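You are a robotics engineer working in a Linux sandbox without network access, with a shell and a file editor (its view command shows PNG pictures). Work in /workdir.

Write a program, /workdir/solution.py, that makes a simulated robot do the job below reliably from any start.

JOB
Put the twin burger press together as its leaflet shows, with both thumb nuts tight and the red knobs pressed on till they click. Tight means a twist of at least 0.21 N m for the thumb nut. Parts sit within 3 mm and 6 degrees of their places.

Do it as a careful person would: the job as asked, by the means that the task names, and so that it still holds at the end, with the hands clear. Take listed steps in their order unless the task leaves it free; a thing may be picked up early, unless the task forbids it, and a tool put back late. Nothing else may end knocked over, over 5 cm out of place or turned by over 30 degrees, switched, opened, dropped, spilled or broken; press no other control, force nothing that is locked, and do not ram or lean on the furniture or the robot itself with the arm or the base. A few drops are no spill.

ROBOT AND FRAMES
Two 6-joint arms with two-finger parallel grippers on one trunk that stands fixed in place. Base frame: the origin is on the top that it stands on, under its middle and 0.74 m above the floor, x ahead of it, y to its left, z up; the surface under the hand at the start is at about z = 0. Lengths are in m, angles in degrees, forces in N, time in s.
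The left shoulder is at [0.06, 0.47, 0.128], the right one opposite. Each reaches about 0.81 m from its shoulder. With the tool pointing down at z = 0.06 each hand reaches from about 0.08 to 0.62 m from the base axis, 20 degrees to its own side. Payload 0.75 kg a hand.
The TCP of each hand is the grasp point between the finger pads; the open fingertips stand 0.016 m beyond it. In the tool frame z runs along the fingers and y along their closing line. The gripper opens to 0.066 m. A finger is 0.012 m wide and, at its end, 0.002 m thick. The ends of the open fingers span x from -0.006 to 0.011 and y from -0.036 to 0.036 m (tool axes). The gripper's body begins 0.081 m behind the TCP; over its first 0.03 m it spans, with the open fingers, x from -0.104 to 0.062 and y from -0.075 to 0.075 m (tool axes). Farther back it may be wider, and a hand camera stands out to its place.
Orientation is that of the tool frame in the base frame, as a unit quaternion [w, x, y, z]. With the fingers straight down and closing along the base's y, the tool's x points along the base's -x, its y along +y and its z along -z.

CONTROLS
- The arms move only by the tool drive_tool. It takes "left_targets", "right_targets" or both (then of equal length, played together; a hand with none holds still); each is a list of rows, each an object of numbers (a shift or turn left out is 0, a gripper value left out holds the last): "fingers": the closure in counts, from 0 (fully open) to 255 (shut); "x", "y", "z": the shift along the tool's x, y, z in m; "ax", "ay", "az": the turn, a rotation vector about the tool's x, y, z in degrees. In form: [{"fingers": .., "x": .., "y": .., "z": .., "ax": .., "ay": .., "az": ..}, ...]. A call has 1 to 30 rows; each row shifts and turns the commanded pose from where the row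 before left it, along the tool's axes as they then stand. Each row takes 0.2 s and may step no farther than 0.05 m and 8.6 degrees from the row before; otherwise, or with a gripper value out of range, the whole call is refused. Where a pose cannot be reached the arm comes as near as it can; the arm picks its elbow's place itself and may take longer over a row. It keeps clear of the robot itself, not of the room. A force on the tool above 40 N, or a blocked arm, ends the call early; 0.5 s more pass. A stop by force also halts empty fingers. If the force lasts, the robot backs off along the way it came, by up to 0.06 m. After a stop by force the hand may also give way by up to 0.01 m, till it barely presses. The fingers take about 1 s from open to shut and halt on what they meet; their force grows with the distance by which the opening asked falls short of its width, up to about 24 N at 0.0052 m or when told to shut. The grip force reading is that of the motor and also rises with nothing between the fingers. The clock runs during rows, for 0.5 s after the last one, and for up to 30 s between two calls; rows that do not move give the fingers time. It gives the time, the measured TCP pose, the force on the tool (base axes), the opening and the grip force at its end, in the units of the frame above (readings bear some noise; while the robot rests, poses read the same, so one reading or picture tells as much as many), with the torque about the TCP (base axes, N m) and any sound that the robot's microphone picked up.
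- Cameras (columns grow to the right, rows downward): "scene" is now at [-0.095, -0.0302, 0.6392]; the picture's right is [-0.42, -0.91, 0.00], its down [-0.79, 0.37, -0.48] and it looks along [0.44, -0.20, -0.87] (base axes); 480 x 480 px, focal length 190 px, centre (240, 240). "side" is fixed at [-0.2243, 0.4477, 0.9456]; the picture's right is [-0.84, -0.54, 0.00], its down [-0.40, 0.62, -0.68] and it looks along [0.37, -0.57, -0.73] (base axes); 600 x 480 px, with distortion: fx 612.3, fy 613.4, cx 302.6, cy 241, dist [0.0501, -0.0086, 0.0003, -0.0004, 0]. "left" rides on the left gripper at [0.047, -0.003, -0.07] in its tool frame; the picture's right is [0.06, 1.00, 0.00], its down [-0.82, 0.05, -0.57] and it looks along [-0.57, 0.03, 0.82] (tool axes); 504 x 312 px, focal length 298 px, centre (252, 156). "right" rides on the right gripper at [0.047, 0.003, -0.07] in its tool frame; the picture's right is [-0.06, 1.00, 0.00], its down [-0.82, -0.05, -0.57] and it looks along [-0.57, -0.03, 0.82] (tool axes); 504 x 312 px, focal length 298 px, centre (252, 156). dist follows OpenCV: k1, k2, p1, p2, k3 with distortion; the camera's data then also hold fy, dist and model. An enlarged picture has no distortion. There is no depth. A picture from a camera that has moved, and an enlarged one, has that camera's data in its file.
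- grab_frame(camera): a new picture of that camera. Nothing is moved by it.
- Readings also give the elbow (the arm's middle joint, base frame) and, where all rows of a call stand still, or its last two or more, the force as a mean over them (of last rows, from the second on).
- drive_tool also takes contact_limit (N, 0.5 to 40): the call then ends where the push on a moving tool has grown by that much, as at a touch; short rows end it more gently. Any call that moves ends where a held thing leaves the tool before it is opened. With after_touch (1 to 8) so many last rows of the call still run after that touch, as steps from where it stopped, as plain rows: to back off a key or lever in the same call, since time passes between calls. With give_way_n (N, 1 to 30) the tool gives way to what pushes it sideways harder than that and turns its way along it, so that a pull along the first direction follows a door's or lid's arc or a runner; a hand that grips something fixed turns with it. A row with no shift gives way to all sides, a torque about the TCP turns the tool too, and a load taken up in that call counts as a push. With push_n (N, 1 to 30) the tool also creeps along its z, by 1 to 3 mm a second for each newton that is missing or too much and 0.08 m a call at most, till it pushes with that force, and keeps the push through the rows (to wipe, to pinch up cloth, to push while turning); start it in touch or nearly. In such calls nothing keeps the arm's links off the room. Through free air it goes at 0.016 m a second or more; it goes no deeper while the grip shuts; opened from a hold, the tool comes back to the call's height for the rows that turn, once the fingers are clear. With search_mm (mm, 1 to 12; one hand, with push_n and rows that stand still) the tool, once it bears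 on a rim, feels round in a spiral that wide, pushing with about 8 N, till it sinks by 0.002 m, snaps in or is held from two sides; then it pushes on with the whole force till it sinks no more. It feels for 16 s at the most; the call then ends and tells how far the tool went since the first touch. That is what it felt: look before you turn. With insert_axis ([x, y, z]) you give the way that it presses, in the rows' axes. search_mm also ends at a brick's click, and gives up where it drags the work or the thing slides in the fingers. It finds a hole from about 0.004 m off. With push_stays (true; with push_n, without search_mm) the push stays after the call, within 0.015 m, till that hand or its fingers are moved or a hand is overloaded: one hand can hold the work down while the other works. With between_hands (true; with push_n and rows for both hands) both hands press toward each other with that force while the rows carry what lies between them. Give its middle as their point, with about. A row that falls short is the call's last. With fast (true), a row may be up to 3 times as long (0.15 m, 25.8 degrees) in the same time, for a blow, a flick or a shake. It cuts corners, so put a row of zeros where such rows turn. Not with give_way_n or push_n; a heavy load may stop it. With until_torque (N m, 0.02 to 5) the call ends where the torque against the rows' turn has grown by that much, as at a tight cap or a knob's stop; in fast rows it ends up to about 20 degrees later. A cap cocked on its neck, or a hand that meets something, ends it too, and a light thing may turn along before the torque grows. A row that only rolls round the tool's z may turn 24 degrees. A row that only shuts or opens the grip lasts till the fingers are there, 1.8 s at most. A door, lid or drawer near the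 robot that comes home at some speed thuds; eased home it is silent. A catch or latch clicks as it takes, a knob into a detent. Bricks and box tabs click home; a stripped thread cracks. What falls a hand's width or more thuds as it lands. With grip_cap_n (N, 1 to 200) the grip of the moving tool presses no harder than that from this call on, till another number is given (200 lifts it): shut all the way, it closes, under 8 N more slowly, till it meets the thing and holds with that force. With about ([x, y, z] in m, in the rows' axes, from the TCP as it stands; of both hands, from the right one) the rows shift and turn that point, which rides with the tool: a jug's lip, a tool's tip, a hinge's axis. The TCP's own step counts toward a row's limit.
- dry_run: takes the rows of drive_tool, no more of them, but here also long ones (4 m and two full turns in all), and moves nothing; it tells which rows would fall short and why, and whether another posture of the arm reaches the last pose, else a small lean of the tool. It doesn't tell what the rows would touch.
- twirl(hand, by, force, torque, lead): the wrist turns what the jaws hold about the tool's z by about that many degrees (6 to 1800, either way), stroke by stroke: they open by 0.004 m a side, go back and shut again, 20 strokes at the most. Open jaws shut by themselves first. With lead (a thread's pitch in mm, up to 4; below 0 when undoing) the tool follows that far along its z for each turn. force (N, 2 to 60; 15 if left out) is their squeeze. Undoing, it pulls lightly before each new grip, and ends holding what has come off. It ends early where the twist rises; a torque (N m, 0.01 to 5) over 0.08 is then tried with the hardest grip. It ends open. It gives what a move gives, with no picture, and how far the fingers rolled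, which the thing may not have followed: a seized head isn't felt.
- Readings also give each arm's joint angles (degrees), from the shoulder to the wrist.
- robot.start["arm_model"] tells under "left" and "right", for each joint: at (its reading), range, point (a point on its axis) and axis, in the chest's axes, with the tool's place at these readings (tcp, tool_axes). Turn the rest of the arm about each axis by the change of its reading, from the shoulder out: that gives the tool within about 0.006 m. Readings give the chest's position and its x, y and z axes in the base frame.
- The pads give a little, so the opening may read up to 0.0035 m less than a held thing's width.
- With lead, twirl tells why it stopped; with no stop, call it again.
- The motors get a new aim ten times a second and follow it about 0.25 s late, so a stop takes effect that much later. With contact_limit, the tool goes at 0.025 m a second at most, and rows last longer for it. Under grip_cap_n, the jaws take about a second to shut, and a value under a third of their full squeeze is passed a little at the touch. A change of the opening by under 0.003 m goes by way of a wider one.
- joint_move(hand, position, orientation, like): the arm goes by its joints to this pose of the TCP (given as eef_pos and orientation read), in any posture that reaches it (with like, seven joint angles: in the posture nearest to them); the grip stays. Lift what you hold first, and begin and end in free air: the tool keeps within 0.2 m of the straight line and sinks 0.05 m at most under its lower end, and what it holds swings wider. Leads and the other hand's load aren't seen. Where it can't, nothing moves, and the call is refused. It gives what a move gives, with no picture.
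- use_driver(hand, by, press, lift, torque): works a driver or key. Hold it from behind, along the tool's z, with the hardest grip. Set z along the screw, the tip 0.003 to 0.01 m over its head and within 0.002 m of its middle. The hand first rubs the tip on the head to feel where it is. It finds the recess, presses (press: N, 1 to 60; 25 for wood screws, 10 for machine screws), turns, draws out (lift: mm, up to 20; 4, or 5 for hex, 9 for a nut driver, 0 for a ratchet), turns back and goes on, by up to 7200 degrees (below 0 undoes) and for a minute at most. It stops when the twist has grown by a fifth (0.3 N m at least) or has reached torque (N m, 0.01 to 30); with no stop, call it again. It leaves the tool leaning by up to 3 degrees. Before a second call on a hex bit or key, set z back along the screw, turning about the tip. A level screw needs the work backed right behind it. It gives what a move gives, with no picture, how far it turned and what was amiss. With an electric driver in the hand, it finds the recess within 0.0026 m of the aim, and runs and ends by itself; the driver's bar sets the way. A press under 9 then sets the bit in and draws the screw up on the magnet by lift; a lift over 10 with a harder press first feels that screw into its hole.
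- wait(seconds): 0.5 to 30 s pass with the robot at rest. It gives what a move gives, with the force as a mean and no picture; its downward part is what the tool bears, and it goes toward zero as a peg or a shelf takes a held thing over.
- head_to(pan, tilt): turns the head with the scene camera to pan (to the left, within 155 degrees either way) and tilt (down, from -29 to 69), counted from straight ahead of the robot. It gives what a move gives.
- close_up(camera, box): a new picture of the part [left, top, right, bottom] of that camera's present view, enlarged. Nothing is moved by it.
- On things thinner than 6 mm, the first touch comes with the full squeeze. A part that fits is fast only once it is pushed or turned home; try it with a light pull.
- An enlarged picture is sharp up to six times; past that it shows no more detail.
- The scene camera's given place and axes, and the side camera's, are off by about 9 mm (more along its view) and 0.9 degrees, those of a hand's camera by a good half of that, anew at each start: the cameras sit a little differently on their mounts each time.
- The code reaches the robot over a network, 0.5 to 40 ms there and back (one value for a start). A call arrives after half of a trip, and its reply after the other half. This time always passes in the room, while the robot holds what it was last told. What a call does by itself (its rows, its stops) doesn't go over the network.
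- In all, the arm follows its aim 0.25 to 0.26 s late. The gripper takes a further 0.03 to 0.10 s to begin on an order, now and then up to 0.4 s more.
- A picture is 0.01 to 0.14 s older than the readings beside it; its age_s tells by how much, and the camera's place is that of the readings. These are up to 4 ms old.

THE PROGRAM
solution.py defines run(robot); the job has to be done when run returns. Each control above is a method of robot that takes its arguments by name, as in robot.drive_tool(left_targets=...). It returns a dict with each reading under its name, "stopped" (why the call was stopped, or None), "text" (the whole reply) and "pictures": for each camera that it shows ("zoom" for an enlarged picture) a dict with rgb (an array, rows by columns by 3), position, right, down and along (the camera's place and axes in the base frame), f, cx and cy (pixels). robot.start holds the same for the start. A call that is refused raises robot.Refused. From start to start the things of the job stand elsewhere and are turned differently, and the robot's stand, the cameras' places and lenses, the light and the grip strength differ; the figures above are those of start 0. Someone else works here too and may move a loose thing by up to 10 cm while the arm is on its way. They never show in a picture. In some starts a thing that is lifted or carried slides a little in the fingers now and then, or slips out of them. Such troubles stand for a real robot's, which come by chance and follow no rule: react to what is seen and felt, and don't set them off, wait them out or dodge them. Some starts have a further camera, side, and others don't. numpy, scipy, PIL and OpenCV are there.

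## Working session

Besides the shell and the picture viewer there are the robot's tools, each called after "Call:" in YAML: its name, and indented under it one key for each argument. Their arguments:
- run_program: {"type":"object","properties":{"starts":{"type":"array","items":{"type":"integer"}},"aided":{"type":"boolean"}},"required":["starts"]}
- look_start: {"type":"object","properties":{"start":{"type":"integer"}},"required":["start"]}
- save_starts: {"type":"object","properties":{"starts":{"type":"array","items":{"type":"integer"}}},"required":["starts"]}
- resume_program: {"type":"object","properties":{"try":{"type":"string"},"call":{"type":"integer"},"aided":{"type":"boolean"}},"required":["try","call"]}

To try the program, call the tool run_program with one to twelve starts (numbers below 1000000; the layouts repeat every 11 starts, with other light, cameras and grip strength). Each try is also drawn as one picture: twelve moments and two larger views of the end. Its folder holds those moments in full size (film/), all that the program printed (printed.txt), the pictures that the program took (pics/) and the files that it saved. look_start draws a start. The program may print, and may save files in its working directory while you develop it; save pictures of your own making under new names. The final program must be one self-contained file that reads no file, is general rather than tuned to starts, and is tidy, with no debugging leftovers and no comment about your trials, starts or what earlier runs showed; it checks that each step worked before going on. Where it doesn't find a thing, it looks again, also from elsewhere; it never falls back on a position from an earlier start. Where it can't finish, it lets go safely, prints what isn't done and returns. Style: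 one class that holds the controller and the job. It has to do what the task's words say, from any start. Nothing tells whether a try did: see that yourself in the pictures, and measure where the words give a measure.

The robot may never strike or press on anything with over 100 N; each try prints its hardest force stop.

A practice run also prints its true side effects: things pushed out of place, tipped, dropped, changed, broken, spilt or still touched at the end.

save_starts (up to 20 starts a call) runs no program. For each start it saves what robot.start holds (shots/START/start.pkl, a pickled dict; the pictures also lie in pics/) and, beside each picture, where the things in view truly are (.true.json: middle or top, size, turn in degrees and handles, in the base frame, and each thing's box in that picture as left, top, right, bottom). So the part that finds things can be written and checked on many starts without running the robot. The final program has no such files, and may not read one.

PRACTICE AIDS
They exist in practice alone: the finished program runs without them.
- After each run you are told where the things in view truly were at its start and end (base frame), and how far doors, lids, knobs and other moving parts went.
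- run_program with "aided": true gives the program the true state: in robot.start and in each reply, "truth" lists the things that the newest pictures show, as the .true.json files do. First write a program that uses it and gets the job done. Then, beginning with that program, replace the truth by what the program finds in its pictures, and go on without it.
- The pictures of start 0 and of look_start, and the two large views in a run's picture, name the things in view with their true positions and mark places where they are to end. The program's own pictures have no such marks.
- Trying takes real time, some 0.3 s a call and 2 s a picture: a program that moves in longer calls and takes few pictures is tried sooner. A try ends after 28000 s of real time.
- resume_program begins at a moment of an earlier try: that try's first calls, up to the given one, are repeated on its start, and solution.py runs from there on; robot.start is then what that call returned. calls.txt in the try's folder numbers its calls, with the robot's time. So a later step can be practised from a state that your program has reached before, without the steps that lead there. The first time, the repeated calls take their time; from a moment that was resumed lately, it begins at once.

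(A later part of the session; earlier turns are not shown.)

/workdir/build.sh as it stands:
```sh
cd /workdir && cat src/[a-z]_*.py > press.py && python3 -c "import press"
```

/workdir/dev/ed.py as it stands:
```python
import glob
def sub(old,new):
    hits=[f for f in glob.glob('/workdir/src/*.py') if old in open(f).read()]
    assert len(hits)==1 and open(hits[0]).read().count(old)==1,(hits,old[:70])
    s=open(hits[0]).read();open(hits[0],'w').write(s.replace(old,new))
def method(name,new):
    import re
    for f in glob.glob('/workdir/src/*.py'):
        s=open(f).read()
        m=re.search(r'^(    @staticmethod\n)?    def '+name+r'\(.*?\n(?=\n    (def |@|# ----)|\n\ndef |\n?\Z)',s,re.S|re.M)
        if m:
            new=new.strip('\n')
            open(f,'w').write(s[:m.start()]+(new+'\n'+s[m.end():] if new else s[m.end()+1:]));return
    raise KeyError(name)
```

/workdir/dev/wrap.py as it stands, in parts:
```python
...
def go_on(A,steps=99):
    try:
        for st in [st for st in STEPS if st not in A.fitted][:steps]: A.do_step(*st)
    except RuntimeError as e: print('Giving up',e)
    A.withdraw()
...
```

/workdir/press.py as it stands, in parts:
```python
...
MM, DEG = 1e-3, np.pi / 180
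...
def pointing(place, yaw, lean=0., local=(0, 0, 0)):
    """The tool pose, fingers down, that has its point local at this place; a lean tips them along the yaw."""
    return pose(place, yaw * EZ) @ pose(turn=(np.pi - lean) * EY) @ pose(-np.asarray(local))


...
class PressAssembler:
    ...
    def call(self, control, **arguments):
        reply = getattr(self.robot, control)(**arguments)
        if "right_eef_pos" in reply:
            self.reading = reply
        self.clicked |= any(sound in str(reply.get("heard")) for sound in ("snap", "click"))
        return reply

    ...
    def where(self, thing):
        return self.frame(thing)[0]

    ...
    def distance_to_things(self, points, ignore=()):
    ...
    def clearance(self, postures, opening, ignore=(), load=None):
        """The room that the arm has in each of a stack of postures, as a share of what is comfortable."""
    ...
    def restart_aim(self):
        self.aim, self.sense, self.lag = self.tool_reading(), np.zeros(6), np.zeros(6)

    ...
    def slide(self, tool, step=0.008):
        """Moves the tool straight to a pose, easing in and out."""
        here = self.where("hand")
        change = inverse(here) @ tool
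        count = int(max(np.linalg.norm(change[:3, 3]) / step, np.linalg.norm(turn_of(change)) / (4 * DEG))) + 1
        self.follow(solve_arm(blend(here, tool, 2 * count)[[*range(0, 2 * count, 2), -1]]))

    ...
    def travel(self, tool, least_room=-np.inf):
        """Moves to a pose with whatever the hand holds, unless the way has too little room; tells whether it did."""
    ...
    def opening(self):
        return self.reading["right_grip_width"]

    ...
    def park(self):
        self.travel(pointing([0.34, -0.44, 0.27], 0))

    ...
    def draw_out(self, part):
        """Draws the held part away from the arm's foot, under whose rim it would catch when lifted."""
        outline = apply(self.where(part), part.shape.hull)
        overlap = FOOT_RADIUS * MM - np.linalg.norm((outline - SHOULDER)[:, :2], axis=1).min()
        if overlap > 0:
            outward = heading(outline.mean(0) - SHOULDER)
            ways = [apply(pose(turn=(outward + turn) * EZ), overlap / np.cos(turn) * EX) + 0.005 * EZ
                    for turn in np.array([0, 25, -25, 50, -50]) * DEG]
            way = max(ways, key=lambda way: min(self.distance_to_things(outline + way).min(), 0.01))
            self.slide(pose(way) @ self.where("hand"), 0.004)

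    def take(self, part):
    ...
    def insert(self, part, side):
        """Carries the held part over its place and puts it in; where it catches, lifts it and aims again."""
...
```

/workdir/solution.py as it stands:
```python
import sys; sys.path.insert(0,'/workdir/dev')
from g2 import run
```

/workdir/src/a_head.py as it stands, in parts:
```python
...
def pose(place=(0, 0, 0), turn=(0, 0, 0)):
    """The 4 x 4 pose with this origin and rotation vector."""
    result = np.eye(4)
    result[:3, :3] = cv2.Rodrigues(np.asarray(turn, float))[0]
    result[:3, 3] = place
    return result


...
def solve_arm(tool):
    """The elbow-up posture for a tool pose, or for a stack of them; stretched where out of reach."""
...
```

```bash
cd /workdir && grep -v "DRY" runs/041_start6/log.txt | cut -c1-200 | head -60
```

```text
 293  355.6  grip 66 -> 65.7
 309  355.6  choose q [-34.7 -30.3 151.3  -1.   65.   -8. ] lean 6 room 0.45
 339  355.6  choose None
 369  355.6  choose None
 399  355.6  choose None
 401  355.6  choose q [-34.5 -30.9 151.7  -0.9  65.2  -7.7] lean 6 room 0.46
 427  355.6  choose None
 457  355.6  choose None
 487  355.6  choose None
 516  355.6  choose None
 546  355.6  choose None
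 576  355.6  choose None
 577  355.6  choose q [-34.4 -31.5 152.1  -0.9  65.4  -7.7] lean 6 room 0.34
 592  355.6  choose None
 618  355.6  choose None
 648  355.6  choose None
 667  355.6  choose None
 691  355.6  choose None
 721  355.6  choose None
 724  355.6  choose q [-34.4 -32.3 152.5  -0.9  65.7  -7.6] lean 6 room 0.16
 724  355.6  >> do_step plunger -1
 724  355.6   >> take plunger
 725  372.1    grip 66 -> 65.7
 728  372.1    choose q [-34.7 -31.1 151.7  -1.   65.3  -7.9] lean 6 room 0.44
 730  379.7    move 29 to [ 177.5 -553.1  163.2] err [ 0.  -5.4 -7.1] lag 3.0 F [-1.3  1.6 -1.4]
 732  379.7    fit#90 plunger ok 0.96 at [ 165.1 -547.6   -0. ] d [ 0.7 -0.9 -0. ] tilt [-0. -0.] 
 734  382.5    move 6 to [ 174.  -552.   118.5] err [-0.1 -0.2  2.7] lag 3.0 F [ 2.1 -1.2  0.8]
 736  382.5    fit#91 plunger ok 0.89 at [ 165.2 -547.9    0. ] d [ 0.  -0.2  0. ] tilt [-0. -0.] 
 737  384.1    grip 30 -> 29.7
 738  385.8    move 4 to [ 173.7 -552.1  115. ] err [-0.6 -0.5 -1.5] lag 3.0 F [0.  0.5 1.8]
 739  386.9    move 1 to [ 173.8 -552.3  113.5] err [-0.7 -0.3 -0.2] lag 3.0 F [-0.7  0.4  1.5]
 740  389.1    move 6 to [ 172.6 -551.6  103.3] err [ 0.8 -1.2  0.9] lag 3.0 F [-0.2  0.1  2.1]
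 741  391.2    move 6 to [ 171.7 -551.1   94.4] err [ 0.7 -0.2 -0.4] lag 3.0 F [-0.3 -0.1  2. ]
 742  393.4    move 6 to [ 170.7 -550.7   84.1] err [-0.1  0.8  0.8] lag 3.0 F [-0.2 -0.2  2.3]
 743  395.5    move 6 to [ 169.9 -550.2   74.9] err [ 0.5 -0.3 -0.8] lag 3.0 F [0.6 0.5 2.1]
 744  397.7    move 6 to [ 168.9 -549.7   64.2] err [1.1 0.5 3.8] lag 3.0 F [-0.1  0.1  1.7]
 745  399.2    move 3 to [ 168.8 -549.7   63.9] err [0.9 0.6 3.8] lag 3.0 F [-0.6  0.   1.9]
 746  400.7    move 3 to [ 168.8 -549.7   63.9] err [0.5 0.7 3.4] lag 3.0 F [-0.6  0.4  1.7]
 747  402.3    move 3 to [ 168.8 -549.7   63.9] err [1.5 0.2 2.1] lag 3.0 F [-0.6 -0.1  2. ]
 748  403.8    move 3 to [ 168.8 -549.7   63.9] err [1.5 0.8 3. ] lag 3.0 F [ 2.5 -2.3 -0.3]
 748  403.8    !! take the fingers met something at the plunger
 748  403.8   >> recover plunger -1 plunger
 750  406.3    grip 42 -> 41.9
 750  406.3    >> back_off 0.115
 751  409.1     move 9 to [ 170.2 -548.4  130.6] err [-0.6 -2.6 -2.7] lag 3.0 F [ 0.6  0.3 -2.1]
 752  410.4    grip 66 -> 65.7
 752  410.4    >> search
 753  415.5     move 20 to [ 340. -440.  270.] err [ 0.7 -7.4  9.6] lag 3.0 F [-2.6  0.1 -2.1]
 754  415.5   >> mend_rings
 755  415.5    choose q [ 42.6  -7.9 110.1  -0.   77.8  43.8] lean 0 room 3.96
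 756  420.4    move 13 to [ 288.8 -259.2  170. ] err [-3.  -3.8 16.8] lag 3.0 F [0.2 0.2 1.9]
 759  420.4    fit#92 base ok 0.89 at [ 302.7 -259.3    0. ] d [-0.2  0.2 -0. ] tilt [-0.1  0. ] yaw 88.2
 759  420.4    fit#93 ring ok 0.94 at [ 303.9 -223.4   17.1] d [-0. -0.  0.] tilt [-0.1 -0. ] on base [36.  -0.2 17.1] 
 759  420.4    fit#94 ring ok 0.91 at [ 301.8 -294.6   17.1] d [0.  0.1 0.1] tilt [-0.2  0.1] on base [-35.3  -0.3  17.1] 
 759  420.4   >> take plunger
 760  422.1    grip 66 -> 65.7
 765  422.1    choose q [-34.7 -30.7 151.5  -1.   65.2  -8. ] lean 6 room 0.50
 765  422.1    TIGHT way 0.29 to [ 178.5 -554.   163.2]
 766  427.6    move 21 to [ 178.5 -554.   163.2] err [  0.3  -2.  -12.7] lag 3.0 F [-1.5  1.6 -1.2]
 768  427.6    fit#95 plunger ok 0.95 at [ 165.9 -547.    -0. ] d [ 0.4  0.5 -0. ] tilt [-0.  -0.1] 
```

```bash
cd /workdir && for r in 038_start6 038_start7 038_start8 038_start9 038_start10 038_start62 031_start61 031_start56 031_start57 031_start58 031_start59 031_start60 031_start63 031_start64 031_start65 031_start66; do echo "$r: $(grep -o 'lag [0-9.]*' runs/$r/log.txt | awk '{s[int((NR-1)/25)]+=$2;c[int((NR-1)/25)]++} END{for(i=0;i in s;i++) printf "%.1f ", s[i]/c[i]}')"; done; sed -n 163,200p runs/038_start6/log.txt | cut -c1-150
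```

```text
038_start6: 0.8 0.8 1.3 1.8 2.1 2.7 
038_start7: 0.6 0.7 1.0 0.8 1.0 0.7 0.7 0.7 0.7 1.1 1.5 1.4 1.5 1.3 1.7 0.8 1.0 2.0 1.8 1.4 1.2 0.7 0.6 
038_start8: 1.2 1.2 0.9 0.8 0.9 1.0 0.7 0.7 0.7 0.7 0.9 0.8 1.0 2.1 
038_start9: 0.7 1.0 0.8 0.9 0.7 0.8 0.7 0.8 1.0 0.6 0.6 0.8 1.9 1.9 
038_start10: 0.9 0.5 1.2 1.3 1.0 1.0 0.8 1.0 0.9 0.7 1.2 1.1 0.5 0.5 1.0 0.7 0.7 0.8 0.8 
038_start62: 0.7 0.9 0.9 1.1 0.9 1.1 1.1 0.7 0.8 1.1 0.7 0.8 0.8 0.9 
031_start61: 0.7 0.7 0.9 0.7 0.7 0.8 1.1 1.0 1.1 1.0 0.9 0.9 1.8 1.9 
031_start56: 0.8 0.7 1.0 0.9 1.3 0.6 0.7 0.8 0.8 0.9 0.9 1.0 0.8 0.5 0.7 2.0 
031_start57: 0.9 0.9 0.9 0.5 0.5 1.0 0.9 0.8 1.0 0.7 0.7 1.1 2.3 
031_start58: 0.5 0.6 0.8 0.7 0.6 0.9 0.5 0.6 0.4 0.6 0.5 0.7 1.7 
031_start59: 0.8 0.5 1.1 0.7 0.6 0.8 1.1 1.3 0.8 0.7 0.8 0.9 0.6 1.5 1.8 
031_start60: 1.0 1.2 1.1 1.1 1.2 0.7 0.7 0.9 1.0 1.0 0.8 0.9 0.4 1.4 1.6 
031_start63: 1.2 1.0 0.9 1.0 0.8 0.8 1.1 1.0 1.1 1.1 0.9 1.0 1.0 1.8 2.1 
031_start64: 0.6 0.9 0.7 1.1 0.6 0.6 0.8 0.6 0.6 0.7 0.5 0.6 0.6 0.7 0.5 1.0 1.4 1.9 
031_start65: 0.6 0.6 0.6 0.5 0.7 0.6 0.7 0.6 0.6 0.5 0.6 0.6 0.5 0.5 0.6 0.7 0.7 0.6 0.8 0.8 0.6 0.6 1.7 
031_start66: 0.9 1.0 0.8 0.8 0.7 0.9 1.0 0.8 1.0 0.6 1.2 0.8 0.9 1.6 1.7 
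 157  190.6  >> do_step disc -1
 157  190.6   >> take disc
 158  192.1    grip 66 -> 66.0
 159  192.1    choose q [81.9 53.7 43.6  0.  76.8 -0. ] lean 6 room 1.81
 161  201.3    move 27 to [142.6 113.1  83. ] err [ 2.3 -1.3 -3.5] lag 1.5 F [-1.2 -7.3 -1. ]
 163  201.3    fit#52 disc ok 0.99 at [141.5 116.7  -0. ] d [-1.8 -1.1 -0. ] tilt [0. 0.] 
 165  204.4    move 7 to [141.5 116.7  38.2] err [-0.8  0.6  0.5] lag 1.8 F [0.5 0.8 1.4]
 167  204.4    fit#53 disc ok 0.97 at [141.6 116.2  -0. ] d [ 0.1 -0.5 -0. ] tilt [0. 0.] 
 168  205.6    grip 66 -> 66.0
 169  207.3    move 4 to [141.6 116.7  33.3] err [-0.4 -0.3 -2.3] lag 2.0 F [0.8 5.1 0.2]
 170  209.1    move 4 to [141.7 117.5  26. ] err [ 1.1 -1.1 -1.8] lag 1.5 F [0.4 2.8 1.3]
 171  210.6    move 3 to [141.8 118.   21.2] err [-1.1  1.1  3.4] lag 1.2 F [-1.1 -7.1 -0.4]
 172  212.2    move 3 to [141.8 118.   21.2] err [0.1 0.6 1.5] lag 1.4 F [-0.5 -2.8  0.6]
 173  213.5    move 2 to [141.8 118.   21.2] err [ 0.6 -0.7 -2.9] lag 1.7 F [1.2 6.  0.1]
 174  214.8    grip 0 -> 50.2
 175  216.8    move 5 to [141.2 113.3  46.3] err [-0.3 -2.1 -9.1] lag 2.4 F [ 0.   0.4 -2.1]
 176  218.3    move 3 to [141.2 113.3  46.3] err [-2.1 -0.2  0.8] lag 2.1 F [ 0.7  2.8 -1.5]
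 178  218.3    fit#54 disc ok 1.00 at [139.  112.2  30.6] d [-0.  -0.9 -0.1] tilt [ 0.2 -0.5] in hand [ 2.4 -0.1 16.4] 5 
 178  218.3   >> set_aside disc
 179  218.3    choose q [ 79.7  30.5  87.3   1.1  57.2 -10.9] lean 5 room 1.57
 181  223.1    DROP disc from [145.8  24.8  30.9] open 0.0 truth [ 306 -229   22] t0 [153  88   5] t0
 181  223.1    move 10 to [144.2   9.2  42.6] err [ 1.4 16.4  4.8] lag 0.0 F [ 0.8  5.  -0.5]
 181  223.1    !! set_aside the arm stopped: INJECTED drop
 181  223.1   >> recover disc -1 disc
 182  224.5    FORGET disc
 183  225.7    grip 12 -> 11.9
 183  225.7    >> back_off 0.03
 184  227.2     move 3 to [146.4  25.1  57.6] err [-0.3 -1.6  4.3] lag 0.9 F [-0.2  0.  -2. ]
 185  228.8    grip 66 -> 66.0
 185  228.8    >> seek_on_press disc -1
 185  228.8    >> search
 186  235.4     move 28 to [ 340. -440.  270.] err [ 1.5 -7.1 -4. ] lag 3.0 F [2.8 0.3 0.9]
 193  235.4     fit#55 disc ok 0.86 at [144.7  89.9  -0. ] d [ 1.4  0.1 -0. ] tilt [-0. -0.] 
 193  235.4   >> mend_rings
 194  235.4    choose q [ 42.7  -7.8 110.   -0.   77.8  43.9] lean 0 room 6.06
 195  240.9    move 13 to [ 289.  -258.9  170. ] err [-3.4  5.2  7.9] lag 1.7 F [ 0.3 -0.1  1.1]
 198  240.9    fit#56 base ok 0.90 at [ 303.  -259.3    0. ] d [ 0.  -0.1  0. ] tilt [-0. -0.] yaw 88.7
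 198  240.9    fit#57 ring ok 0.89 at [ 304.  -223.5   17.1] d [ 0.  -0.   0.1] tilt [-0.2 -0. ] on base [35.8 -0.2 17.1] 
```

```bash
cd /workdir && for d in runs/031_* runs/027_* runs/026_*; do awk -v n=$d '/do_step/{st=$5" "$6} /lag 3.0/{c[st]++} END{printf "%s:",substr(n,6); for(k in c) printf " [%s] %d",k,c[k]; print ""}' $d/log.txt; done | tr '\n' ';'; echo; grep -h "out of reach" runs/031_*/log.txt runs/027_*/log.txt | cut -c1-330 | head -3; grep -h "push_n" runs/031_start57/log.txt | cut -c1-400; grep -l joint_move dev/*.py
```

```text
031_start56:;031_start57: [plunger -1] 1;031_start58:;031_start59:;031_start60:;031_start61: [knob -1] 2;031_start62:;031_start63:;031_start64:;031_start65:;031_start66:;027_start44:;027_start45:;027_start46:;027_start47:;027_start48:;027_start49:;027_start50:;027_start51:;027_start52:;027_start53: [plunger -1] 4;027_start54:;027_start55:;026_start33:;026_start34:;026_start35:;026_start36:;026_start37:;026_start38:;026_start39:;026_start40:;026_start41:;026_start42:;026_start43:;
 783  887.9    CALL drive_tool {'push_n': 25} heard: snap tool [ 320.9 -156.9  136.5] open 0.0304
 828  938.9    CALL drive_tool {'push_n': 25} heard: snap tool [ 331.2 -222.5  134.9] open 0.0304
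```

```bash
cd /workdir && cat > tmp/e1.py <<'EOF'
import sys; sys.path.insert(0,'dev')
from ed import *
method('park','''    def park(self):
        """Takes the hand up and aside. The robot's aim is set anew there, as rows only ever tell changes."""
        self.travel(pointing([0.34, -0.44, 0.27], 0))
        if abs(self.lag).max() > 2 * DEG:
            self.restart_aim()
            self.call("joint_move", hand="right", position=list(self.reading["right_eef_pos"]),
                      orientation=list(self.reading["right_orientation"]), like=list(self.reading["right_joint angles"]))
''')
EOF
python3 tmp/e1.py && sh build.sh && cat > dev/g2.py <<'EOF'
import sys; sys.path[:0]=['/workdir','/workdir/dev']
import wrap as W, numpy as np
from press import *
def job(A):
    A.park();print(A.reading['text'][:700])
    W.go_on(A,1)
def run(robot): W.run(robot,job,('038_start6',292))
EOF
```

```text
(no output)
```

Call:
resume_program:
  try: "038_start6"
  call: 293

```text
start 6: the program ran to its end; ended at 439 s after 69 calls; force stops 0; side effects: none; picture: runs/042_start6/film.png
truly, at the start (base frame, m): press base middle [0.303, -0.265, 0.051], turned -93.0 degrees; press bridge middle [0.212, -0.268, 0.005], turned -89.0 degrees; mould ring middle [0.319, -0.104, 0.016], turned 90.0 degrees; mould disc middle [0.289, -0.005, 0.005], turned 26.0 degrees; press plunger middle [0.311, -0.502, 0.047], turned 116.0 degrees; mould ring middle [0.101, -0.288, 0.016], turned 144.0 degrees; mould disc middle [0.15, 0.115, 0.005], turned -43.0 degrees; press plunger middle [0.158, -0.548, 0.047], turned -123.0 degrees; thumb nut middle [0.401, -0.219, 0.008], turned -122.0 degrees; push knob middle [0.399, -0.364, 0.013], turned 172.0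 degrees; thumb nut middle [0.361, -0.42, 0.008], turned -23.0 degrees; push knob middle [0.499, -0.457, 0.013], turned 34.0 degrees; mustard jar middle [0.34, 0.515, 0.053], turned -93.0 degrees; pump stand middle [0.333, 0.36, 0.02], turned -90.0 degrees; pump barrel middle [0.419, 0.215, 0.067], turned 90.0 degrees; pump barrel middle [0.371, 0.215, 0.067], turned 90.0 degrees
truly, at the end (base frame, m): press base middle [0.303, -0.265, 0.051], turned -93.0 degrees; press bridge middle [0.212, -0.268, 0.005], turned -89.0 degrees; mould ring middle [0.305, -0.229, 0.033], turned -12.0 degrees; press plunger middle [0.305, -0.228, 0.074], turned 53.0 degrees; mould ring middle [0.302, -0.3, 0.033], turned 125.0 degrees; mould disc middle [0.302, -0.3, 0.022], turned -56.0 degrees; press plunger middle [0.301, -0.3, 0.074], turned -16.0 degrees; thumb nut middle [0.401, -0.219, 0.008], turned -122.0 degrees; push knob middle [0.399, -0.364, 0.013], turned 172.0 degrees; thumb nut middle [0.361, -0.42, 0.008], turned -23.0 degrees; push knob middle [0.499, -0.457, 0.013], turned 34.0 degrees; mustard jar middle [0.34, 0.515, 0.053], turned -93.0 degrees; pump stand middle [0.333, 0.36, 0.02], turned -90.0 degrees; pump barrel middle [0.419, 0.215, 0.067], turned 90.0 degrees; pump barrel middle [0.371, 0.215, 0.067], turned 90.0 degrees; drip pan middle [0.216, 0.36, 0.008], turned -92.0 degrees
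clock: 360.3
left_eef_pos: [0.3954, 0.47, 0.2046]
left_orientation: [-0.003, 0.001, 1.0, 0.001]
left_contact_force: [-0.4, 0.6, -0.6]
left_ft_torque: [-0.01, -0.02, 0.02]
left_grip_width: 0.066
left_gripper_force: 0.1
left_joint angles: [0.0, -4.1, 0.0, 99.2, -0.1, 85.3, -0.2]
left_elbow: [0.0981, 0.4701, 0.4321]
right_eef_pos: [0.3389, -0.4514, 0.2656]
right_orientation: [-0.022, 0.048, 0.998, 0.027]
right_contact_force: [-0.8, 0.4, 0.9]
right_ft_torque: [0.0, 0.0, 0.03]
right_grip_width: 0.0241
right_gripper_force: 0.0
right_joint angles: [1.5, -13.3, 0.0, 97.3, 3.3, 98.3, 7.4]
right_elbow: [0.049, -0.4698, 0.434]
chest position: [0.0001, -0.0, 0.1279]
chest axes: [[1.0, 0.0, 0.0], [0.0, 1
```

```bash
cd /workdir && grep -v "DRY" runs/042_start6/log.txt | cut -c1-170 | head -40
```

```text
 293  359.5  move 22 to [ 340. -440.  270.] err [ 3.  -8.  -4.9] lag 3.0 F [ 0.5  0.3 -2. ]
 294  360.3  >> do_step plunger -1
 294  360.3   >> take plunger
 295  361.9    grip 66 -> 65.7
 305  361.9    choose q [-36.3 -31.  151.7  -0.   65.3  -0. ] lean 6 room 0.41
 305  361.9    TIGHT way 0.24 to [ 176.1 -555.3  163.3]
 306  367.1    move 19 to [ 176.1 -555.3  163.3] err [-2.  -0.3 -3.1] lag 0.7 F [-1.6  1.5 -1.1]
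 308  367.1    fit#90 plunger ok 0.94 at [ 165.2 -548.    -0. ] d [ 0.8 -1.3 -0. ] tilt [-0. -0.] 
 310  370.2    move 7 to [ 173.2 -553.8  118.5] err [1.3 0.9 0.7] lag 0.5 F [-0.2  0.2  1.6]
 312  370.2    fit#91 plunger ok 0.93 at [ 164.9 -547.8    0. ] d [-0.3  0.1  0. ] tilt [-0. -0.] 
 313  371.7    grip 30 -> 29.7
 314  373.5    move 4 to [ 172.4 -553.4  113.5] err [ 0.2 -0.3  0.4] lag 0.6 F [0.1 0.5 1.9]
 315  375.6    move 6 to [ 171.6 -552.8  104.1] err [-0.4  0.3 -0.2] lag 0.4 F [-0.5 -0.1  1.8]
 316  377.8    move 6 to [ 170.8 -552.1   93.8] err [ 0.6 -0.3  0. ] lag 0.6 F [-0.4 -0.3  1.9]
 317  379.9    move 6 to [ 169.9 -551.5   84. ] err [-0.2 -0.3 -0.1] lag 0.6 F [0.1 0.6 1.5]
 318  382.1    move 6 to [ 169.1 -550.9   73.9] err [ 0.3  0.6 -0.6] lag 0.6 F [-0.1  0.6  1.9]
 319  384.0    move 5 to [ 168.2 -550.3   63.9] err [-0.2 -0.4  2.7] lag 0.7 F [0.1 0.6 1.7]
 320  385.6    move 3 to [ 168.2 -550.3   63.9] err [ 0.3 -0.6  0.9] lag 0.9 F [-0.2  0.   2.2]
 321  386.9    move 2 to [ 168.2 -550.3   63.9] err [ 0.3 -0.5  0.6] lag 0.9 F [ 0.  -0.7  1.6]
 322  388.2    grip 0 -> 11.2
 323  390.6    move 7 to [ 184.2 -562.6   69.2] err [-2.8  4.3 -1.4] lag 1.6 F [-11.6  16.8  -0.4]
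 324  392.5    move 5 to [ 184.3 -560.3   97.6] err [-1.3  1.3 -2.8] lag 2.3 F [-1.9 10.3 -9.9]
 325  392.5    fit#92 plunger ok 0.62 0.69 at [ 181.5 -557.9   30.5] d [ 3.4 -2.4 -0.2] tilt [-1.   0.1] in hand [-6.5 -0.1 64. ] 8 
 325  392.5   >> insert plunger -1
 326  392.5    choose q [ 39.3  -0.4 118.   -5.1  69.2 -31.1] lean 8 room 2.03
 326  392.5    TIGHT way 0.00 to [ 302.5 -292.7  179.3]
 328  401.0    move 24 to [ 302.5 -292.7  179.3] err [5.5 0.1 2.7] lag 0.7 F [-2.5 -1.5 -2. ]
 331  401.0    fit#93 plunger ok 0.54 0.67 at [ 309.3 -294.4  117.4] d [ 0.2  0.6 -0.4] tilt [-2.1 -2.8] in hand [-7.1 -0.1 64.3] 11 
 331  401.0    fit#94 base ok 0.94 at [ 303.  -259.5    0. ] d [0.1 0.  0. ] tilt [-0.1  0. ] yaw 88.9
 331  401.0    fit#95 ring ok 0.94 at [ 302.6 -294.8   17. ] d [-0.  0.  0.] tilt [ 0.  -0.1] on base [-35.3  -0.4  17. ] 
 332  404.5    move 9 to [ 303.7 -290.   123.5] err [ 0.9 -0.4  1.2] lag 0.7 F [0.6 0.1 0.8]
 335  404.5    fit#96 plunger ok 0.73 0.78 at [ 303.7 -295.1   60.3] d [0.  0.  0.1] tilt [-0.3 -0.2] in hand [-7.1 -0.1 64.2] 11 
 335  404.5    fit#97 base ok 0.98 at [ 302.9 -259.5    0. ] d [-0.1  0.  -0. ] tilt [-0.1  0. ] yaw 89.0
 335  404.5    fit#98 ring ok 0.99 at [ 302.6 -294.9   17. ] d [-0.1 -0.  -0. ] tilt [-0.  -0.1] on base [-35.3  -0.3  17. ] 
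 335  404.5    >> lower_in plunger -1
 336  406.9     move 4 to [ 303.7 -289.9  119.9] err [ 0.1 -0.5  0.6] lag 0.5 F [0.6 0.  0.6]
 337  408.7     move 4 to [ 303.7 -289.9  115.4] err [-0.5  0.9 -1.1] lag 0.5 F [0.4 0.1 1.1]
 338  409.8     move 1 to [ 303.8 -289.8  114.4] err [-0.1 -0.5 -0.4] lag 0.5 F [0.1 0.4 0.5]
 339  411.0     move 1 to [ 303.7 -289.7  113.9] err [-0.1 -0.7 -0.1] lag 0.6 F [-0.1 -0.1  0.3]
 340  412.1     move 1 to [ 303.7 -289.7  113.7] err [-0.8  0.  -0.1] lag 0.8 F [-0.2 -0.8 -0.3]
```

```bash
cd /workdir && cat > tmp/e1.py <<'EOF'
import sys; sys.path.insert(0,'dev')
from ed import *
sub('''            way = max(ways, key=lambda way: min(self.distance_to_things(outline + way).min(), 0.01))
            self.slide(pose(way) @ self.where("hand"), 0.004)
''','''            tools = np.array([pose(way) @ self.where("hand") for way in ways])
            room = np.minimum(self.clearance(solve_arm(tools), self.opening()),
                              [self.distance_to_things(outline + way).min() / 0.01 for way in ways])
            self.slide(tools[room.clip(None, 1).argmax()], 0.004)
''')
EOF
python3 tmp/e1.py && sh build.sh && sed -i 's/A.park();print.*/A.park()/' dev/g2.py
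```

```text
(no output)
```

Call:
resume_program:
  try: "038_start6"
  call: 293

```text
start 6: the program ran to its end; ended at 457 s after 85 calls; force stops 0; side effects: none; picture: runs/043_start6/film.png
truly, at the start (base frame, m): press base middle [0.303, -0.265, 0.051], turned -93.0 degrees; press bridge middle [0.212, -0.268, 0.005], turned -89.0 degrees; mould ring middle [0.319, -0.104, 0.016], turned 90.0 degrees; mould disc middle [0.289, -0.005, 0.005], turned 26.0 degrees; press plunger middle [0.311, -0.502, 0.047], turned 116.0 degrees; mould ring middle [0.101, -0.288, 0.016], turned 144.0 degrees; mould disc middle [0.15, 0.115, 0.005], turned -43.0 degrees; press plunger middle [0.158, -0.548, 0.047], turned -123.0 degrees; thumb nut middle [0.401, -0.219, 0.008], turned -122.0 degrees; push knob middle [0.399, -0.364, 0.013], turned 172.0 degrees; thumb nut middle [0.361, -0.42, 0.008], turned -23.0 degrees; push knob middle [0.499, -0.457, 0.013], turned 34.0 degrees; mustard jar middle [0.34, 0.515, 0.053], turned -93.0 degrees; pump stand middle [0.333, 0.36, 0.02], turned -90.0 degrees; pump barrel middle [0.419, 0.215, 0.067], turned 90.0 degrees; pump barrel middle [0.371, 0.215, 0.067], turned 90.0 degrees
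truly, at the end (base frame, m): press base middle [0.303, -0.265, 0.051], turned -93.0 degrees; press bridge middle [0.212, -0.268, 0.005], turned -89.0 degrees; mould ring middle [0.305, -0.229, 0.033], turned -12.0 degrees; press plunger middle [0.305, -0.228, 0.074], turned 53.0 degrees; mould ring middle [0.302, -0.3, 0.033], turned 124.0 degrees; mould disc middle [0.302, -0.3, 0.022], turned -56.0 degrees; press plunger middle [0.302, -0.301, 0.074], turned -11.0 degrees; thumb nut middle [0.401, -0.219, 0.008], turned -122.0 degrees; push knob middle [0.399, -0.364, 0.013], turned 172.0 degrees; thumb nut middle [0.361, -0.42, 0.008], turned -23.0 degrees; push knob middle [0.499, -0.457, 0.013], turned 34.0 degrees; mustard jar middle [0.34, 0.515, 0.053], turned -93.0 degrees; pump stand middle [0.333, 0.36, 0.02], turned -90.0 degrees; pump barrel middle [0.419, 0.215, 0.067], turned 90.0 degrees; pump barrel middle [0.371, 0.215, 0.067], turned 90.0 degrees; drip pan middle [0.216, 0.36, 0.008], turned -92.0 degrees
```

```bash
cd /workdir && grep -v "DRY" runs/043_start6/log.txt | cut -c1-170 | sed -n '5,7p;20,32p'; for r in 026_start39 027_start50 031_start61; do echo $r; awk '/do_step plunger -1/{f=1} f&&/grip 0/{g=1} g{print; if(++n>3) exit}' runs/$r/log.txt | cut -c1-150; done
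```

```text
 305  361.8    choose q [-36.3 -31.  151.7  -0.   65.3  -0. ] lean 6 room 0.41
 305  361.8    TIGHT way 0.24 to [ 176.1 -555.3  163.3]
 306  367.1    move 19 to [ 176.1 -555.3  163.3] err [-1.8  0.6 -3.1] lag 0.5 F [-1.3  1.7 -1.4]
 322  390.0    move 5 to [ 200.  -545.9   98.7] err [-0.8 -0.3  0.9] lag 0.4 F [ 0.3 -0.6 -3.8]
 323  390.0    fit#92 plunger ok 0.83 0.83 at [ 195.9 -543.2   35.9] d [-0.3  0.5  0.2] tilt [-0.4 -0.4] in hand [-2.2  0.2 63.8] 6 
 323  390.0   >> insert plunger -1
 324  390.0    choose q [ 38.8  -1.3 119.1  -4.   67.  -32.1] lean 6 room 2.12
 325  396.9    move 19 to [ 303.2 -291.1  178.7] err [-0.1  1.5 -4.6] lag 0.9 F [-2.5 -1.8 -2. ]
 327  396.9    fit#93 plunger ok 0.81 0.81 at [ 301.9 -294.8  110.5] d [0.1 0.  0. ] tilt [0.1 0.8] in hand [-2.2  0.2 63.8] 6 
 327  396.9    fit#94 base ok 0.94 at [ 303.  -259.5    0. ] d [ 0.1 -0.   0. ] tilt [-0.1  0. ] yaw 88.9
 327  396.9    fit#95 ring ok 0.96 at [ 302.6 -294.8   17. ] d [0.1 0.  0. ] tilt [0.  0.1] on base [-35.3  -0.3  17. ] 
 328  399.9    move 8 to [ 303.7 -290.5  122.7] err [0.5 0.5 0.6] lag 1.0 F [0.2 0.2 0.6]
 330  399.9    fit#96 plunger ok 0.55 0.80 at [ 303.  -294.2   55.5] d [ 0.1 -0.2 -4.1] tilt [ 0.1 -0.1] in hand [-2.5 -0.  67.9] 6 
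 330  399.9    fit#97 base ok 0.95 at [ 302.9 -259.3    0. ] d [-0.1  0.2  0. ] tilt [-0.1  0. ] yaw 88.9
 330  399.9    fit#98 ring ok 0.94 at [ 302.8 -294.6   17. ] d [0.1 0.  0. ] tilt [0.1 0.1] on base [-35.3  -0.4  17. ] 
 330  399.9    >> lower_in plunger -1
026_start39
 312  345.4    grip 0 -> 6.7
 313  347.8    move 7 to [ 188.3 -557.5  108.6] err [-0.9  1.6 -1.2] lag 0.6 F [-2.3  1.7 -1.6]
 314  349.7    move 5 to [ 190.8 -556.   137.2] err [-0.4 -1.4  0.5] lag 0.6 F [ 0.1 -0.7 -3.4]
 316  349.7    fit#89 plunger ok 0.92 at [ 185.6 -557.3   34. ] d [-0.1  0.  -0.1] tilt [-0.2 -0.5] in hand [ -6.4   0.  103.6] 6 
027_start50
 382  416.4    grip 0 -> 7.0
 383  418.5    move 6 to [ 182.3 -564.1  109.4] err [ 0.1  0.4 -2.1] lag 1.3 F [-2.2  1.4 -1.7]
 384  420.5    move 5 to [ 185.7 -563.5  137.1] err [-0.7  2.4  0.9] lag 0.7 F [ 0.  -1.3 -3.5]
 386  420.5    fit#98 plunger ok 0.89 at [ 180.1 -560.7   33.9] d [-0.6  1.2  0.3] tilt [ 0.2 -0.5] in hand [ -5.7   1.2 104.1] 6 
031_start61
 342  338.0    grip 0 -> 6.8
 343  340.2    move 6 to [ 184.3 -559.3  109.3] err [-0.3 -0.7 -2.1] lag 0.6 F [-1.9  1.9 -1.4]
 344  342.1    move 5 to [ 187.3 -560.   137. ] err [-1.7 -0.1  1.4] lag 0.9 F [ 0.5 -0.7 -3. ]
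 346  342.1    fit#85 plunger ok 0.88 at [ 182.  -560.    34.1] d [-0.3 -0.   0. ] tilt [ 0.2 -0.2] in hand [ -8.   -0.  104.1] 6 
```

```bash
cd /workdir && grep -n " 213\.[5-8] s" runs/038_start7/calls.txt | tail -3; grep -n " 43\.[1-3] s" runs/038_start8/calls.txt | tail -3; cat > dev/g3.py <<'EOF'
import sys; sys.path[:0]=['/workdir','/workdir/dev']
import wrap as W, numpy as np, stress
from press import *
def run(robot):
    st=('038_start7',161) if robot.start['clock']>100 else ('038_start8',40)
    W.run(robot,lambda A:W.go_on(A,1),st,cls=stress.Stress)
EOF
printf "import sys; sys.path.insert(0,'/workdir/dev')\nfrom g3 import run\n" > solution.py
```

```text
161:161 213.6 s drive_tool
162:162 213.6 s grab_frame
163:163 213.7 s close_up
38:38 43.2 s drive_tool
39:39 43.2 s grab_frame
40:40 43.2 s close_up
```

Call:
resume_program:
  try: "038_start7"
  call: 163
  aided: true

```text
start 7: the program ran to its end; ended at 426 s after 176 calls; force stops 0; side effects: none; picture: runs/044_start7/film.png
truly, at the start (base frame, m): press base middle [0.306, -0.248, 0.051], turned -95.0 degrees; press bridge middle [0.203, -0.233, 0.005], turned -88.0 degrees; mould ring middle [0.071, -0.191, 0.016], turned 72.0 degrees; mould disc middle [0.234, -0.063, 0.005], turned 45.0 degrees; press plunger middle [0.517, -0.5, 0.047], turned 49.0 degrees; mould ring middle [0.415, -0.185, 0.016], turned -125.0 degrees; mould disc middle [0.358, 0.071, 0.005], turned 88.0 degrees; press plunger middle [0.421, -0.475, 0.047], turned 48.0 degrees; thumb nut middle [0.219, -0.429, 0.008], turned 157.0 degrees; push knob middle [0.415, -0.279, 0.013], turned 158.0 degrees; thumb nut middle [0.43, -0.342, 0.008], turned -112.0 degrees; push knob middle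 [0.248, -0.572, 0.013], turned -147.0 degrees; mustard jar middle [0.34, 0.515, 0.053], turned -93.0 degrees; pump stand middle [0.333, 0.36, 0.02], turned -90.0 degrees; ketchup jar middle [0.24, 0.515, 0.053], turned -86.0 degrees; pump barrel middle [0.419, 0.215, 0.067], turned 90.0 degrees
truly, at the end (base frame, m): press base middle [0.306, -0.248, 0.051], turned -95.0 degrees; press bridge middle [0.203, -0.233, 0.005], turned -88.0 degrees; mould ring middle [0.302, -0.284, 0.033], turned 28.0 degrees; mould disc middle [0.31, -0.212, 0.022], turned -155.0 degrees; press plunger middle [0.517, -0.5, 0.047], turned 49.0 degrees; mould ring middle [0.309, -0.213, 0.033], turned 138.0 degrees; mould disc middle [0.358, 0.071, 0.005], turned 88.0 degrees; press plunger middle [0.421, -0.475, 0.047], turned 48.0 degrees; thumb nut middle [0.219, -0.429, 0.008], turned 157.0 degrees; push knob middle [0.415, -0.279, 0.013], turned 158.0 degrees; thumb nut middle [0.43, -0.342, 0.008], turned -112.0 degrees; push knob middle [0.248, -0.572, 0.013], turned -147.0 degrees; mustard jar middle [0.34, 0.515, 0.053], turned -93.0 degrees; pump stand middle [0.333, 0.36, 0.02], turned -90.0 degrees; pump barrel middle [0.419, 0.215, 0.067], turned 90.0 degrees; pump barrel middle [0.371, 0.215, 0.067], turned 90.0 degrees
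Setback with a disc: the arm stopped: INJECTED drop.
Setback with a disc: the arm stopped: stopped in row 13 (right hand): the held thing left the tool; the commanded pose is now the measured one.
```

Call:
resume_program:
  try: "038_start8"
  call: 40
  aided: true

```text
start 8: the program ran to its end; ended at 457 s after 552 calls; force stops 0; side effects: none; picture: runs/045_start8/film.png
truly, at the start (base frame, m): press base middle [0.211, -0.104, 0.051], turned 1.0 degrees; press bridge middle [0.085, -0.288, 0.005], turned 87.0 degrees; mould ring middle [0.39, -0.023, 0.016], turned -26.0 degrees; mould disc middle [0.432, -0.178, 0.005], turned 141.0 degrees; press plunger middle [0.312, -0.355, 0.047], turned 84.0 degrees; mould ring middle [0.437, -0.334, 0.016], turned 105.0 degrees; mould disc middle [0.297, 0.008, 0.005], turned 84.0 degrees; press plunger middle [0.23, -0.541, 0.047], turned -53.0 degrees; thumb nut middle [0.457, -0.443, 0.008], turned -173.0 degrees; push knob middle [0.184, -0.352, 0.013], turned 67.0 degrees; thumb nut middle [0.201, -0.442, 0.008], turned 54.0 degrees; push knob middle [0.3, -0.28, 0.013], turned -126.0 degrees; pump spout middle [0.309, 0.128, 0.011], turned -90.0 degrees; pump plunger middle [0.275, 0.215, 0.061], turned 90.0 degrees; pump plunger middle [0.323, 0.215, 0.061], turned 90.0 degrees; pump barrel middle [0.371, 0.215, 0.067], turned 90.0 degrees
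truly, at the end (base frame, m): press base middle [0.211, -0.104, 0.051], turned 1.0 degrees; press bridge middle [0.085, -0.288, 0.005], turned 87.0 degrees; mould ring middle [0.308, -0.088, 0.035], turned 16.0 degrees; mould disc middle [0.432, -0.178, 0.005], turned 141.0 degrees; press plunger middle [0.312, -0.355, 0.047], turned 84.0 degrees; mould ring middle [0.247, -0.104, 0.033], turned -134.0 degrees; mould disc middle [0.297, 0.008, 0.005], turned 84.0 degrees; press plunger middle [0.23, -0.541, 0.047], turned -53.0 degrees; thumb nut middle [0.457, -0.443, 0.008], turned -173.0 degrees; push knob middle [0.184, -0.352, 0.013], turned 67.0 degrees; thumb nut middle [0.201, -0.442, 0.008], turned 54.0 degrees; push knob middle [0.3, -0.28, 0.013], turned -126.0 degrees; pump stand middle [0.333, 0.36, 0.02], turned -90.0 degrees; drip pan middle [0.216, 0.36, 0.008], turned -92.0 degrees; pump barrel middle [0.371, 0.215, 0.067], turned 90.0 degrees; pump plunger middle [0.323, 0.215, 0.061], turned 90.0 degrees
Setback with a ring: the arm stopped: INJECTED drop.
Setback with a ring: there is no way to take the ring.
Setback with a ring: the arm did not get where it was sent.
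Setback with a ring: the arm did not get where it was sent.
```

```bash
cd /workdir && for r in 044_start7 045_start8; do echo == $r; grep -v "DRY\|move \|grip \|choose" runs/$r/log.txt | cut -c1-170 | awk '/DROP/{f=1} f' | head -48; done
```

```text
== 044_start7
 189  246.2    DROP disc from [257.7 -50.5  -0.5] open 0.0512 truth [252 -41   5] t0 [358  71   5] t0
 189  246.2    !! set_aside the arm stopped: INJECTED drop
 189  246.2   >> recover disc 1 disc
 192  247.6    fit#46 disc ok 0.97 at [257.7 -50.4  -0.5] d [-0.1  0.   0. ] tilt [-0.6 -0.1] in hand [ 1.3 -0.2 17.3] 1 
 192  247.6    >> back_off
 194  250.9    >> set_aside disc
 198  252.8     fit#47 disc ok 0.99 at [254.5 -51.2  24.4] d [ 0. -0. -0.] tilt [-0.7  0.1] in hand [ 1.3 -0.2 17.3] 1 
 203  261.7     >> let_go disc None
 205  264.2     >> back_off
 207  267.5     LAY disc [255.4 -52.7  -0.4] tilt 0 yaw 175
 207  267.5    >> search
 209  273.4   >> mend_rings
 214  278.6    fit#48 base ok 0.89 at [ 304.4 -259.1    0. ] d [0.2 0.4 0. ] tilt [ 0.  -0.1] yaw 83.6
 214  278.6    fit#49 ring ok 0.94 at [ 308.4 -223.7   17. ] d [ 0. -0.  0.] tilt [-0.  -0.1] on base [35.6 -0.1 17. ] 
 214  278.6    fit#50 ring ok 0.97 at [ 299.9 -294.8   17. ] d [-0.  0.  0.] tilt [-0.2  0. ] on base [-36.    0.4  17.1] 
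 214  278.6   >> take disc
 219  285.0    fit#51 disc ok 1.00 at [254.8 -53.2   0. ] d [-0.5 -0.5  0. ] tilt [-0.  0.] 
 223  288.2    fit#52 disc ok 0.95 at [254.8 -53.1   0. ] d [-0.   0.1  0. ] tilt [-0.  0.] 
 234  301.8    fit#53 disc ok 0.99 at [257.  -53.6  29.8] d [ 0.  -0.1 -0.3] tilt [-0.5  0.1] in hand [ 2.5 -0.1 18.5] 1 
 234  301.8   >> set_aside disc
 238  304.0    fit#54 disc ok 0.97 at [255.6 -51.6  28.3] d [ 0.  -0.  -0.1] tilt [-0.6 -0.5] in hand [ 2.5 -0.1 18.6] 1 
 244  314.5    >> let_go disc None
 246  316.8    >> back_off
 247  318.7    LAY disc [253.8 -53.1  -0.4] tilt 1 yaw -174
 247  318.7   >> take disc
 252  321.9    fit#55 disc ok 1.00 at [253.5 -52.8   0. ] d [-0.3  0.3  0. ] tilt [0. 0.] 
 256  325.1    fit#56 disc ok 0.95 at [253.5 -52.7   0. ] d [-0.   0.1 -0. ] tilt [0. 0.] 
 268  339.8    fit#57 disc ok 0.99 at [253.  -53.4  30.5] d [-0.1 -0.7 -0.2] tilt [ 0.3 -0.2] in hand [ 2.6 -0.2 19.3] 0 
 268  339.8   >> insert disc 1
 270  343.4    CALL drive_tool {} stopped in row 13 (right hand): the held thing left the tool; the commanded pose is now the measured one tool [ 222.  -126.2  154.2] ope
 270  343.4    !! insert the arm stopped: stopped in row 13 (right hand): the held thing left the tool; the commanded pose is now the measured one
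 270  343.4   >> recover disc 1 disc
 271  344.7    FORGET disc
 272  345.9    >> back_off 0.03
 274  349.0    >> seek_on_press disc 1
 274  349.0    >> search
 282  353.8     fit#58 disc ok 0.73 at [ 280.7 -117.8    0. ] d [ 1.7 -1.1  0. ] tilt [-0.  0.] 
 282  353.8   >> mend_rings
 287  359.7    fit#59 base ok 0.88 at [ 304.5 -258.8    0. ] d [ 0.1  0.1 -0. ] tilt [ 0.  -0.1] yaw 83.6
 287  359.7    fit#60 ring ok 0.94 at [ 308.6 -223.5   17.1] d [-0. -0.  0.] tilt [-0.  -0.2] on base [35.6 -0.1 17. ] 
 287  359.7    fit#61 ring ok 0.97 at [ 300.1 -294.5   17. ] d [-0.  0.  0.] tilt [-0.1  0. ] on base [-36.    0.4  17. ] 
 287  359.7   >> take disc
 292  367.9    fit#62 disc ok 1.00 at [ 282.6 -117.4    0. ] d [1.9 0.4 0. ] tilt [-0.  0.] 
 296  371.1    fit#63 disc ok 0.96 at [ 282.3 -117.7    0. ] d [-0.2 -0.3  0. ] tilt [-0.  0.] 
 307  384.4    fit#64 disc ok 0.98 at [ 281.6 -117.6   26.9] d [0.3 0.1 0.3] tilt [0.  0.3] in hand [ 0.9 -0.2 19.4] 1 
 307  384.4   >> insert disc 1
 313  396.4    fit#65 disc ok 0.95 at [ 308.  -224.1  117.1] d [0.1 0.  0. ] tilt [-0.4 -0.4] in hand [ 1.  -0.2 19.4] 1 
 313  396.4    fit#66 base ok 0.92 at [ 304.5 -258.8    0. ] d [-0.  -0.1 -0. ] tilt [ 0.  -0.1] yaw 83.7
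== 045_start8
  67   81.5    DROP ring from [279.3 -85.7 139. ] open 0.0 truth [305 -88  35] t10 [ 437 -334   16] t0
  67   81.5    !! insert the arm stopped: INJECTED drop
  67   81.5   >> recover ring 1 ring
  68   82.8    FORGET ring
  69   83.9    >> back_off 0.052000000000000005
  71   87.0    >> seek_on_press ring 1
  79   95.1     fit#19 ring NO 0.58 at [ 237.8 -100.3   17. ] d [0. 0. 0.] tilt [0.1 0. ] on base [36.  0. 17.] 
  79   95.1     fit#20 ring NO 0.58 at [ 237.8 -100.3   17. ] d [0. 0. 0.] tilt [0.1 0. ] on base [36.  0. 17.] 
  79   95.1     fit#21 ring NO 0.36 at [ 237.8 -100.3   23. ] d [0. 0. 0.] tilt [0.1 0. ] on base [36.  0. 23.] 
  79   95.1     FORGET ring
  79   95.1     fit#22 ring NO 0.58 at [ 237.8 -100.3   17. ] d [0. 0. 0.] tilt [0.1 0. ] on base [36.  0. 17.] 
  79   95.1     fit#23 ring NO 0.58 at [ 237.8 -100.3   17. ] d [0. 0. 0.] tilt [0.1 0. ] on base [36.  0. 17.] 
  79   95.1     fit#24 ring NO 0.59 at [ 237.8 -100.3   23. ] d [0. 0. 0.] tilt [0.1 0. ] on base [36.  0. 23.] 
  79   95.1     FORGET ring
  79   95.1     >> examine ring
  92  118.7      try#25 ring n=52 14s 0.23 tilt 94 yaw -110 [249 -92  28] top 1.00
  92  118.7    >> search
 113  160.5     fit#26 ring NO 0.12 at [ 106.8 -223.7    0. ] d [0. 0. 0.] tilt [0. 0.] 
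 116  164.4     blots ring [605  50  12]
 116  164.4     >> examine ring
 128  174.3      try#27 ring n=52 16s 0.67 tilt 44 yaw -1 [557 -16  33] top 0.67
 134  198.8     blots ring [603  26  12]
 134  198.8     >> examine ring
 146  208.7      try#28 ring n=52 17s 0.67 tilt 51 yaw -1 [544 -29  43] top 0.67
 153  239.4     blots ring [-48 -30  12]
 153  239.4     >> examine ring
 171  265.3      try#29 ring n=52 16s 0.23 tilt 75 yaw 77 [-35 -17  40] top 0.39
 381  265.3   >> take ring
 472  285.8    !! take there is no way to take the ring
 472  285.8   >> recover ring 1 ring
 474  289.0    >> back_off 0.052000000000000005
 476  291.4    >> search
 476  291.4     TIGHT way -1.54 to [ 340. -440.  270.]
 477  292.6     CALL drive_tool {} right hand out of reach, approached as far as the arm can: row 3 (row 3: the arm would meet the robot's body; short by 0.004 m and 0.0 
 478  293.4     CALL drive_tool {} right hand out of reach, approached as far as the arm can: row 1 (row 1: the arm would meet the robot's body; short by 0.013 m and 0.0 
 478  293.4     !! search the arm did not get where it was sent
 478  293.4   >> recover ring 1 ring
 480  295.6    >> back_off 0.052000000000000005
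 482  298.1    >> search
 482  298.1     TIGHT way -1.55 to [ 340. -440.  270.]
 483  298.9     CALL drive_tool {} right hand out of reach, approached as far as the arm can: row 1 (row 1: the arm would meet the robot's body; short by 0.009 m and 1.0 
 484  300.2     CALL drive_tool {} right hand out of reach, approached as far as the arm can: row 4 (row 4: the arm would meet the robot's body; short by 0.009 m and 0.0 
 484  300.2     !! search the arm did not get where it was sent
 484  300.2   >> recover ring 1 ring
 486  302.4    >> back_off 0.052000000000000005
 488  304.9    >> search
 488  304.9     TIGHT way -0.87 to [ 340. -440.  270.]
 510  334.4     fit#30 ring NO 0.11 at [ 106.8 -223.5    0. ] d [0. 0. 0.] tilt [0. 0.] 
```

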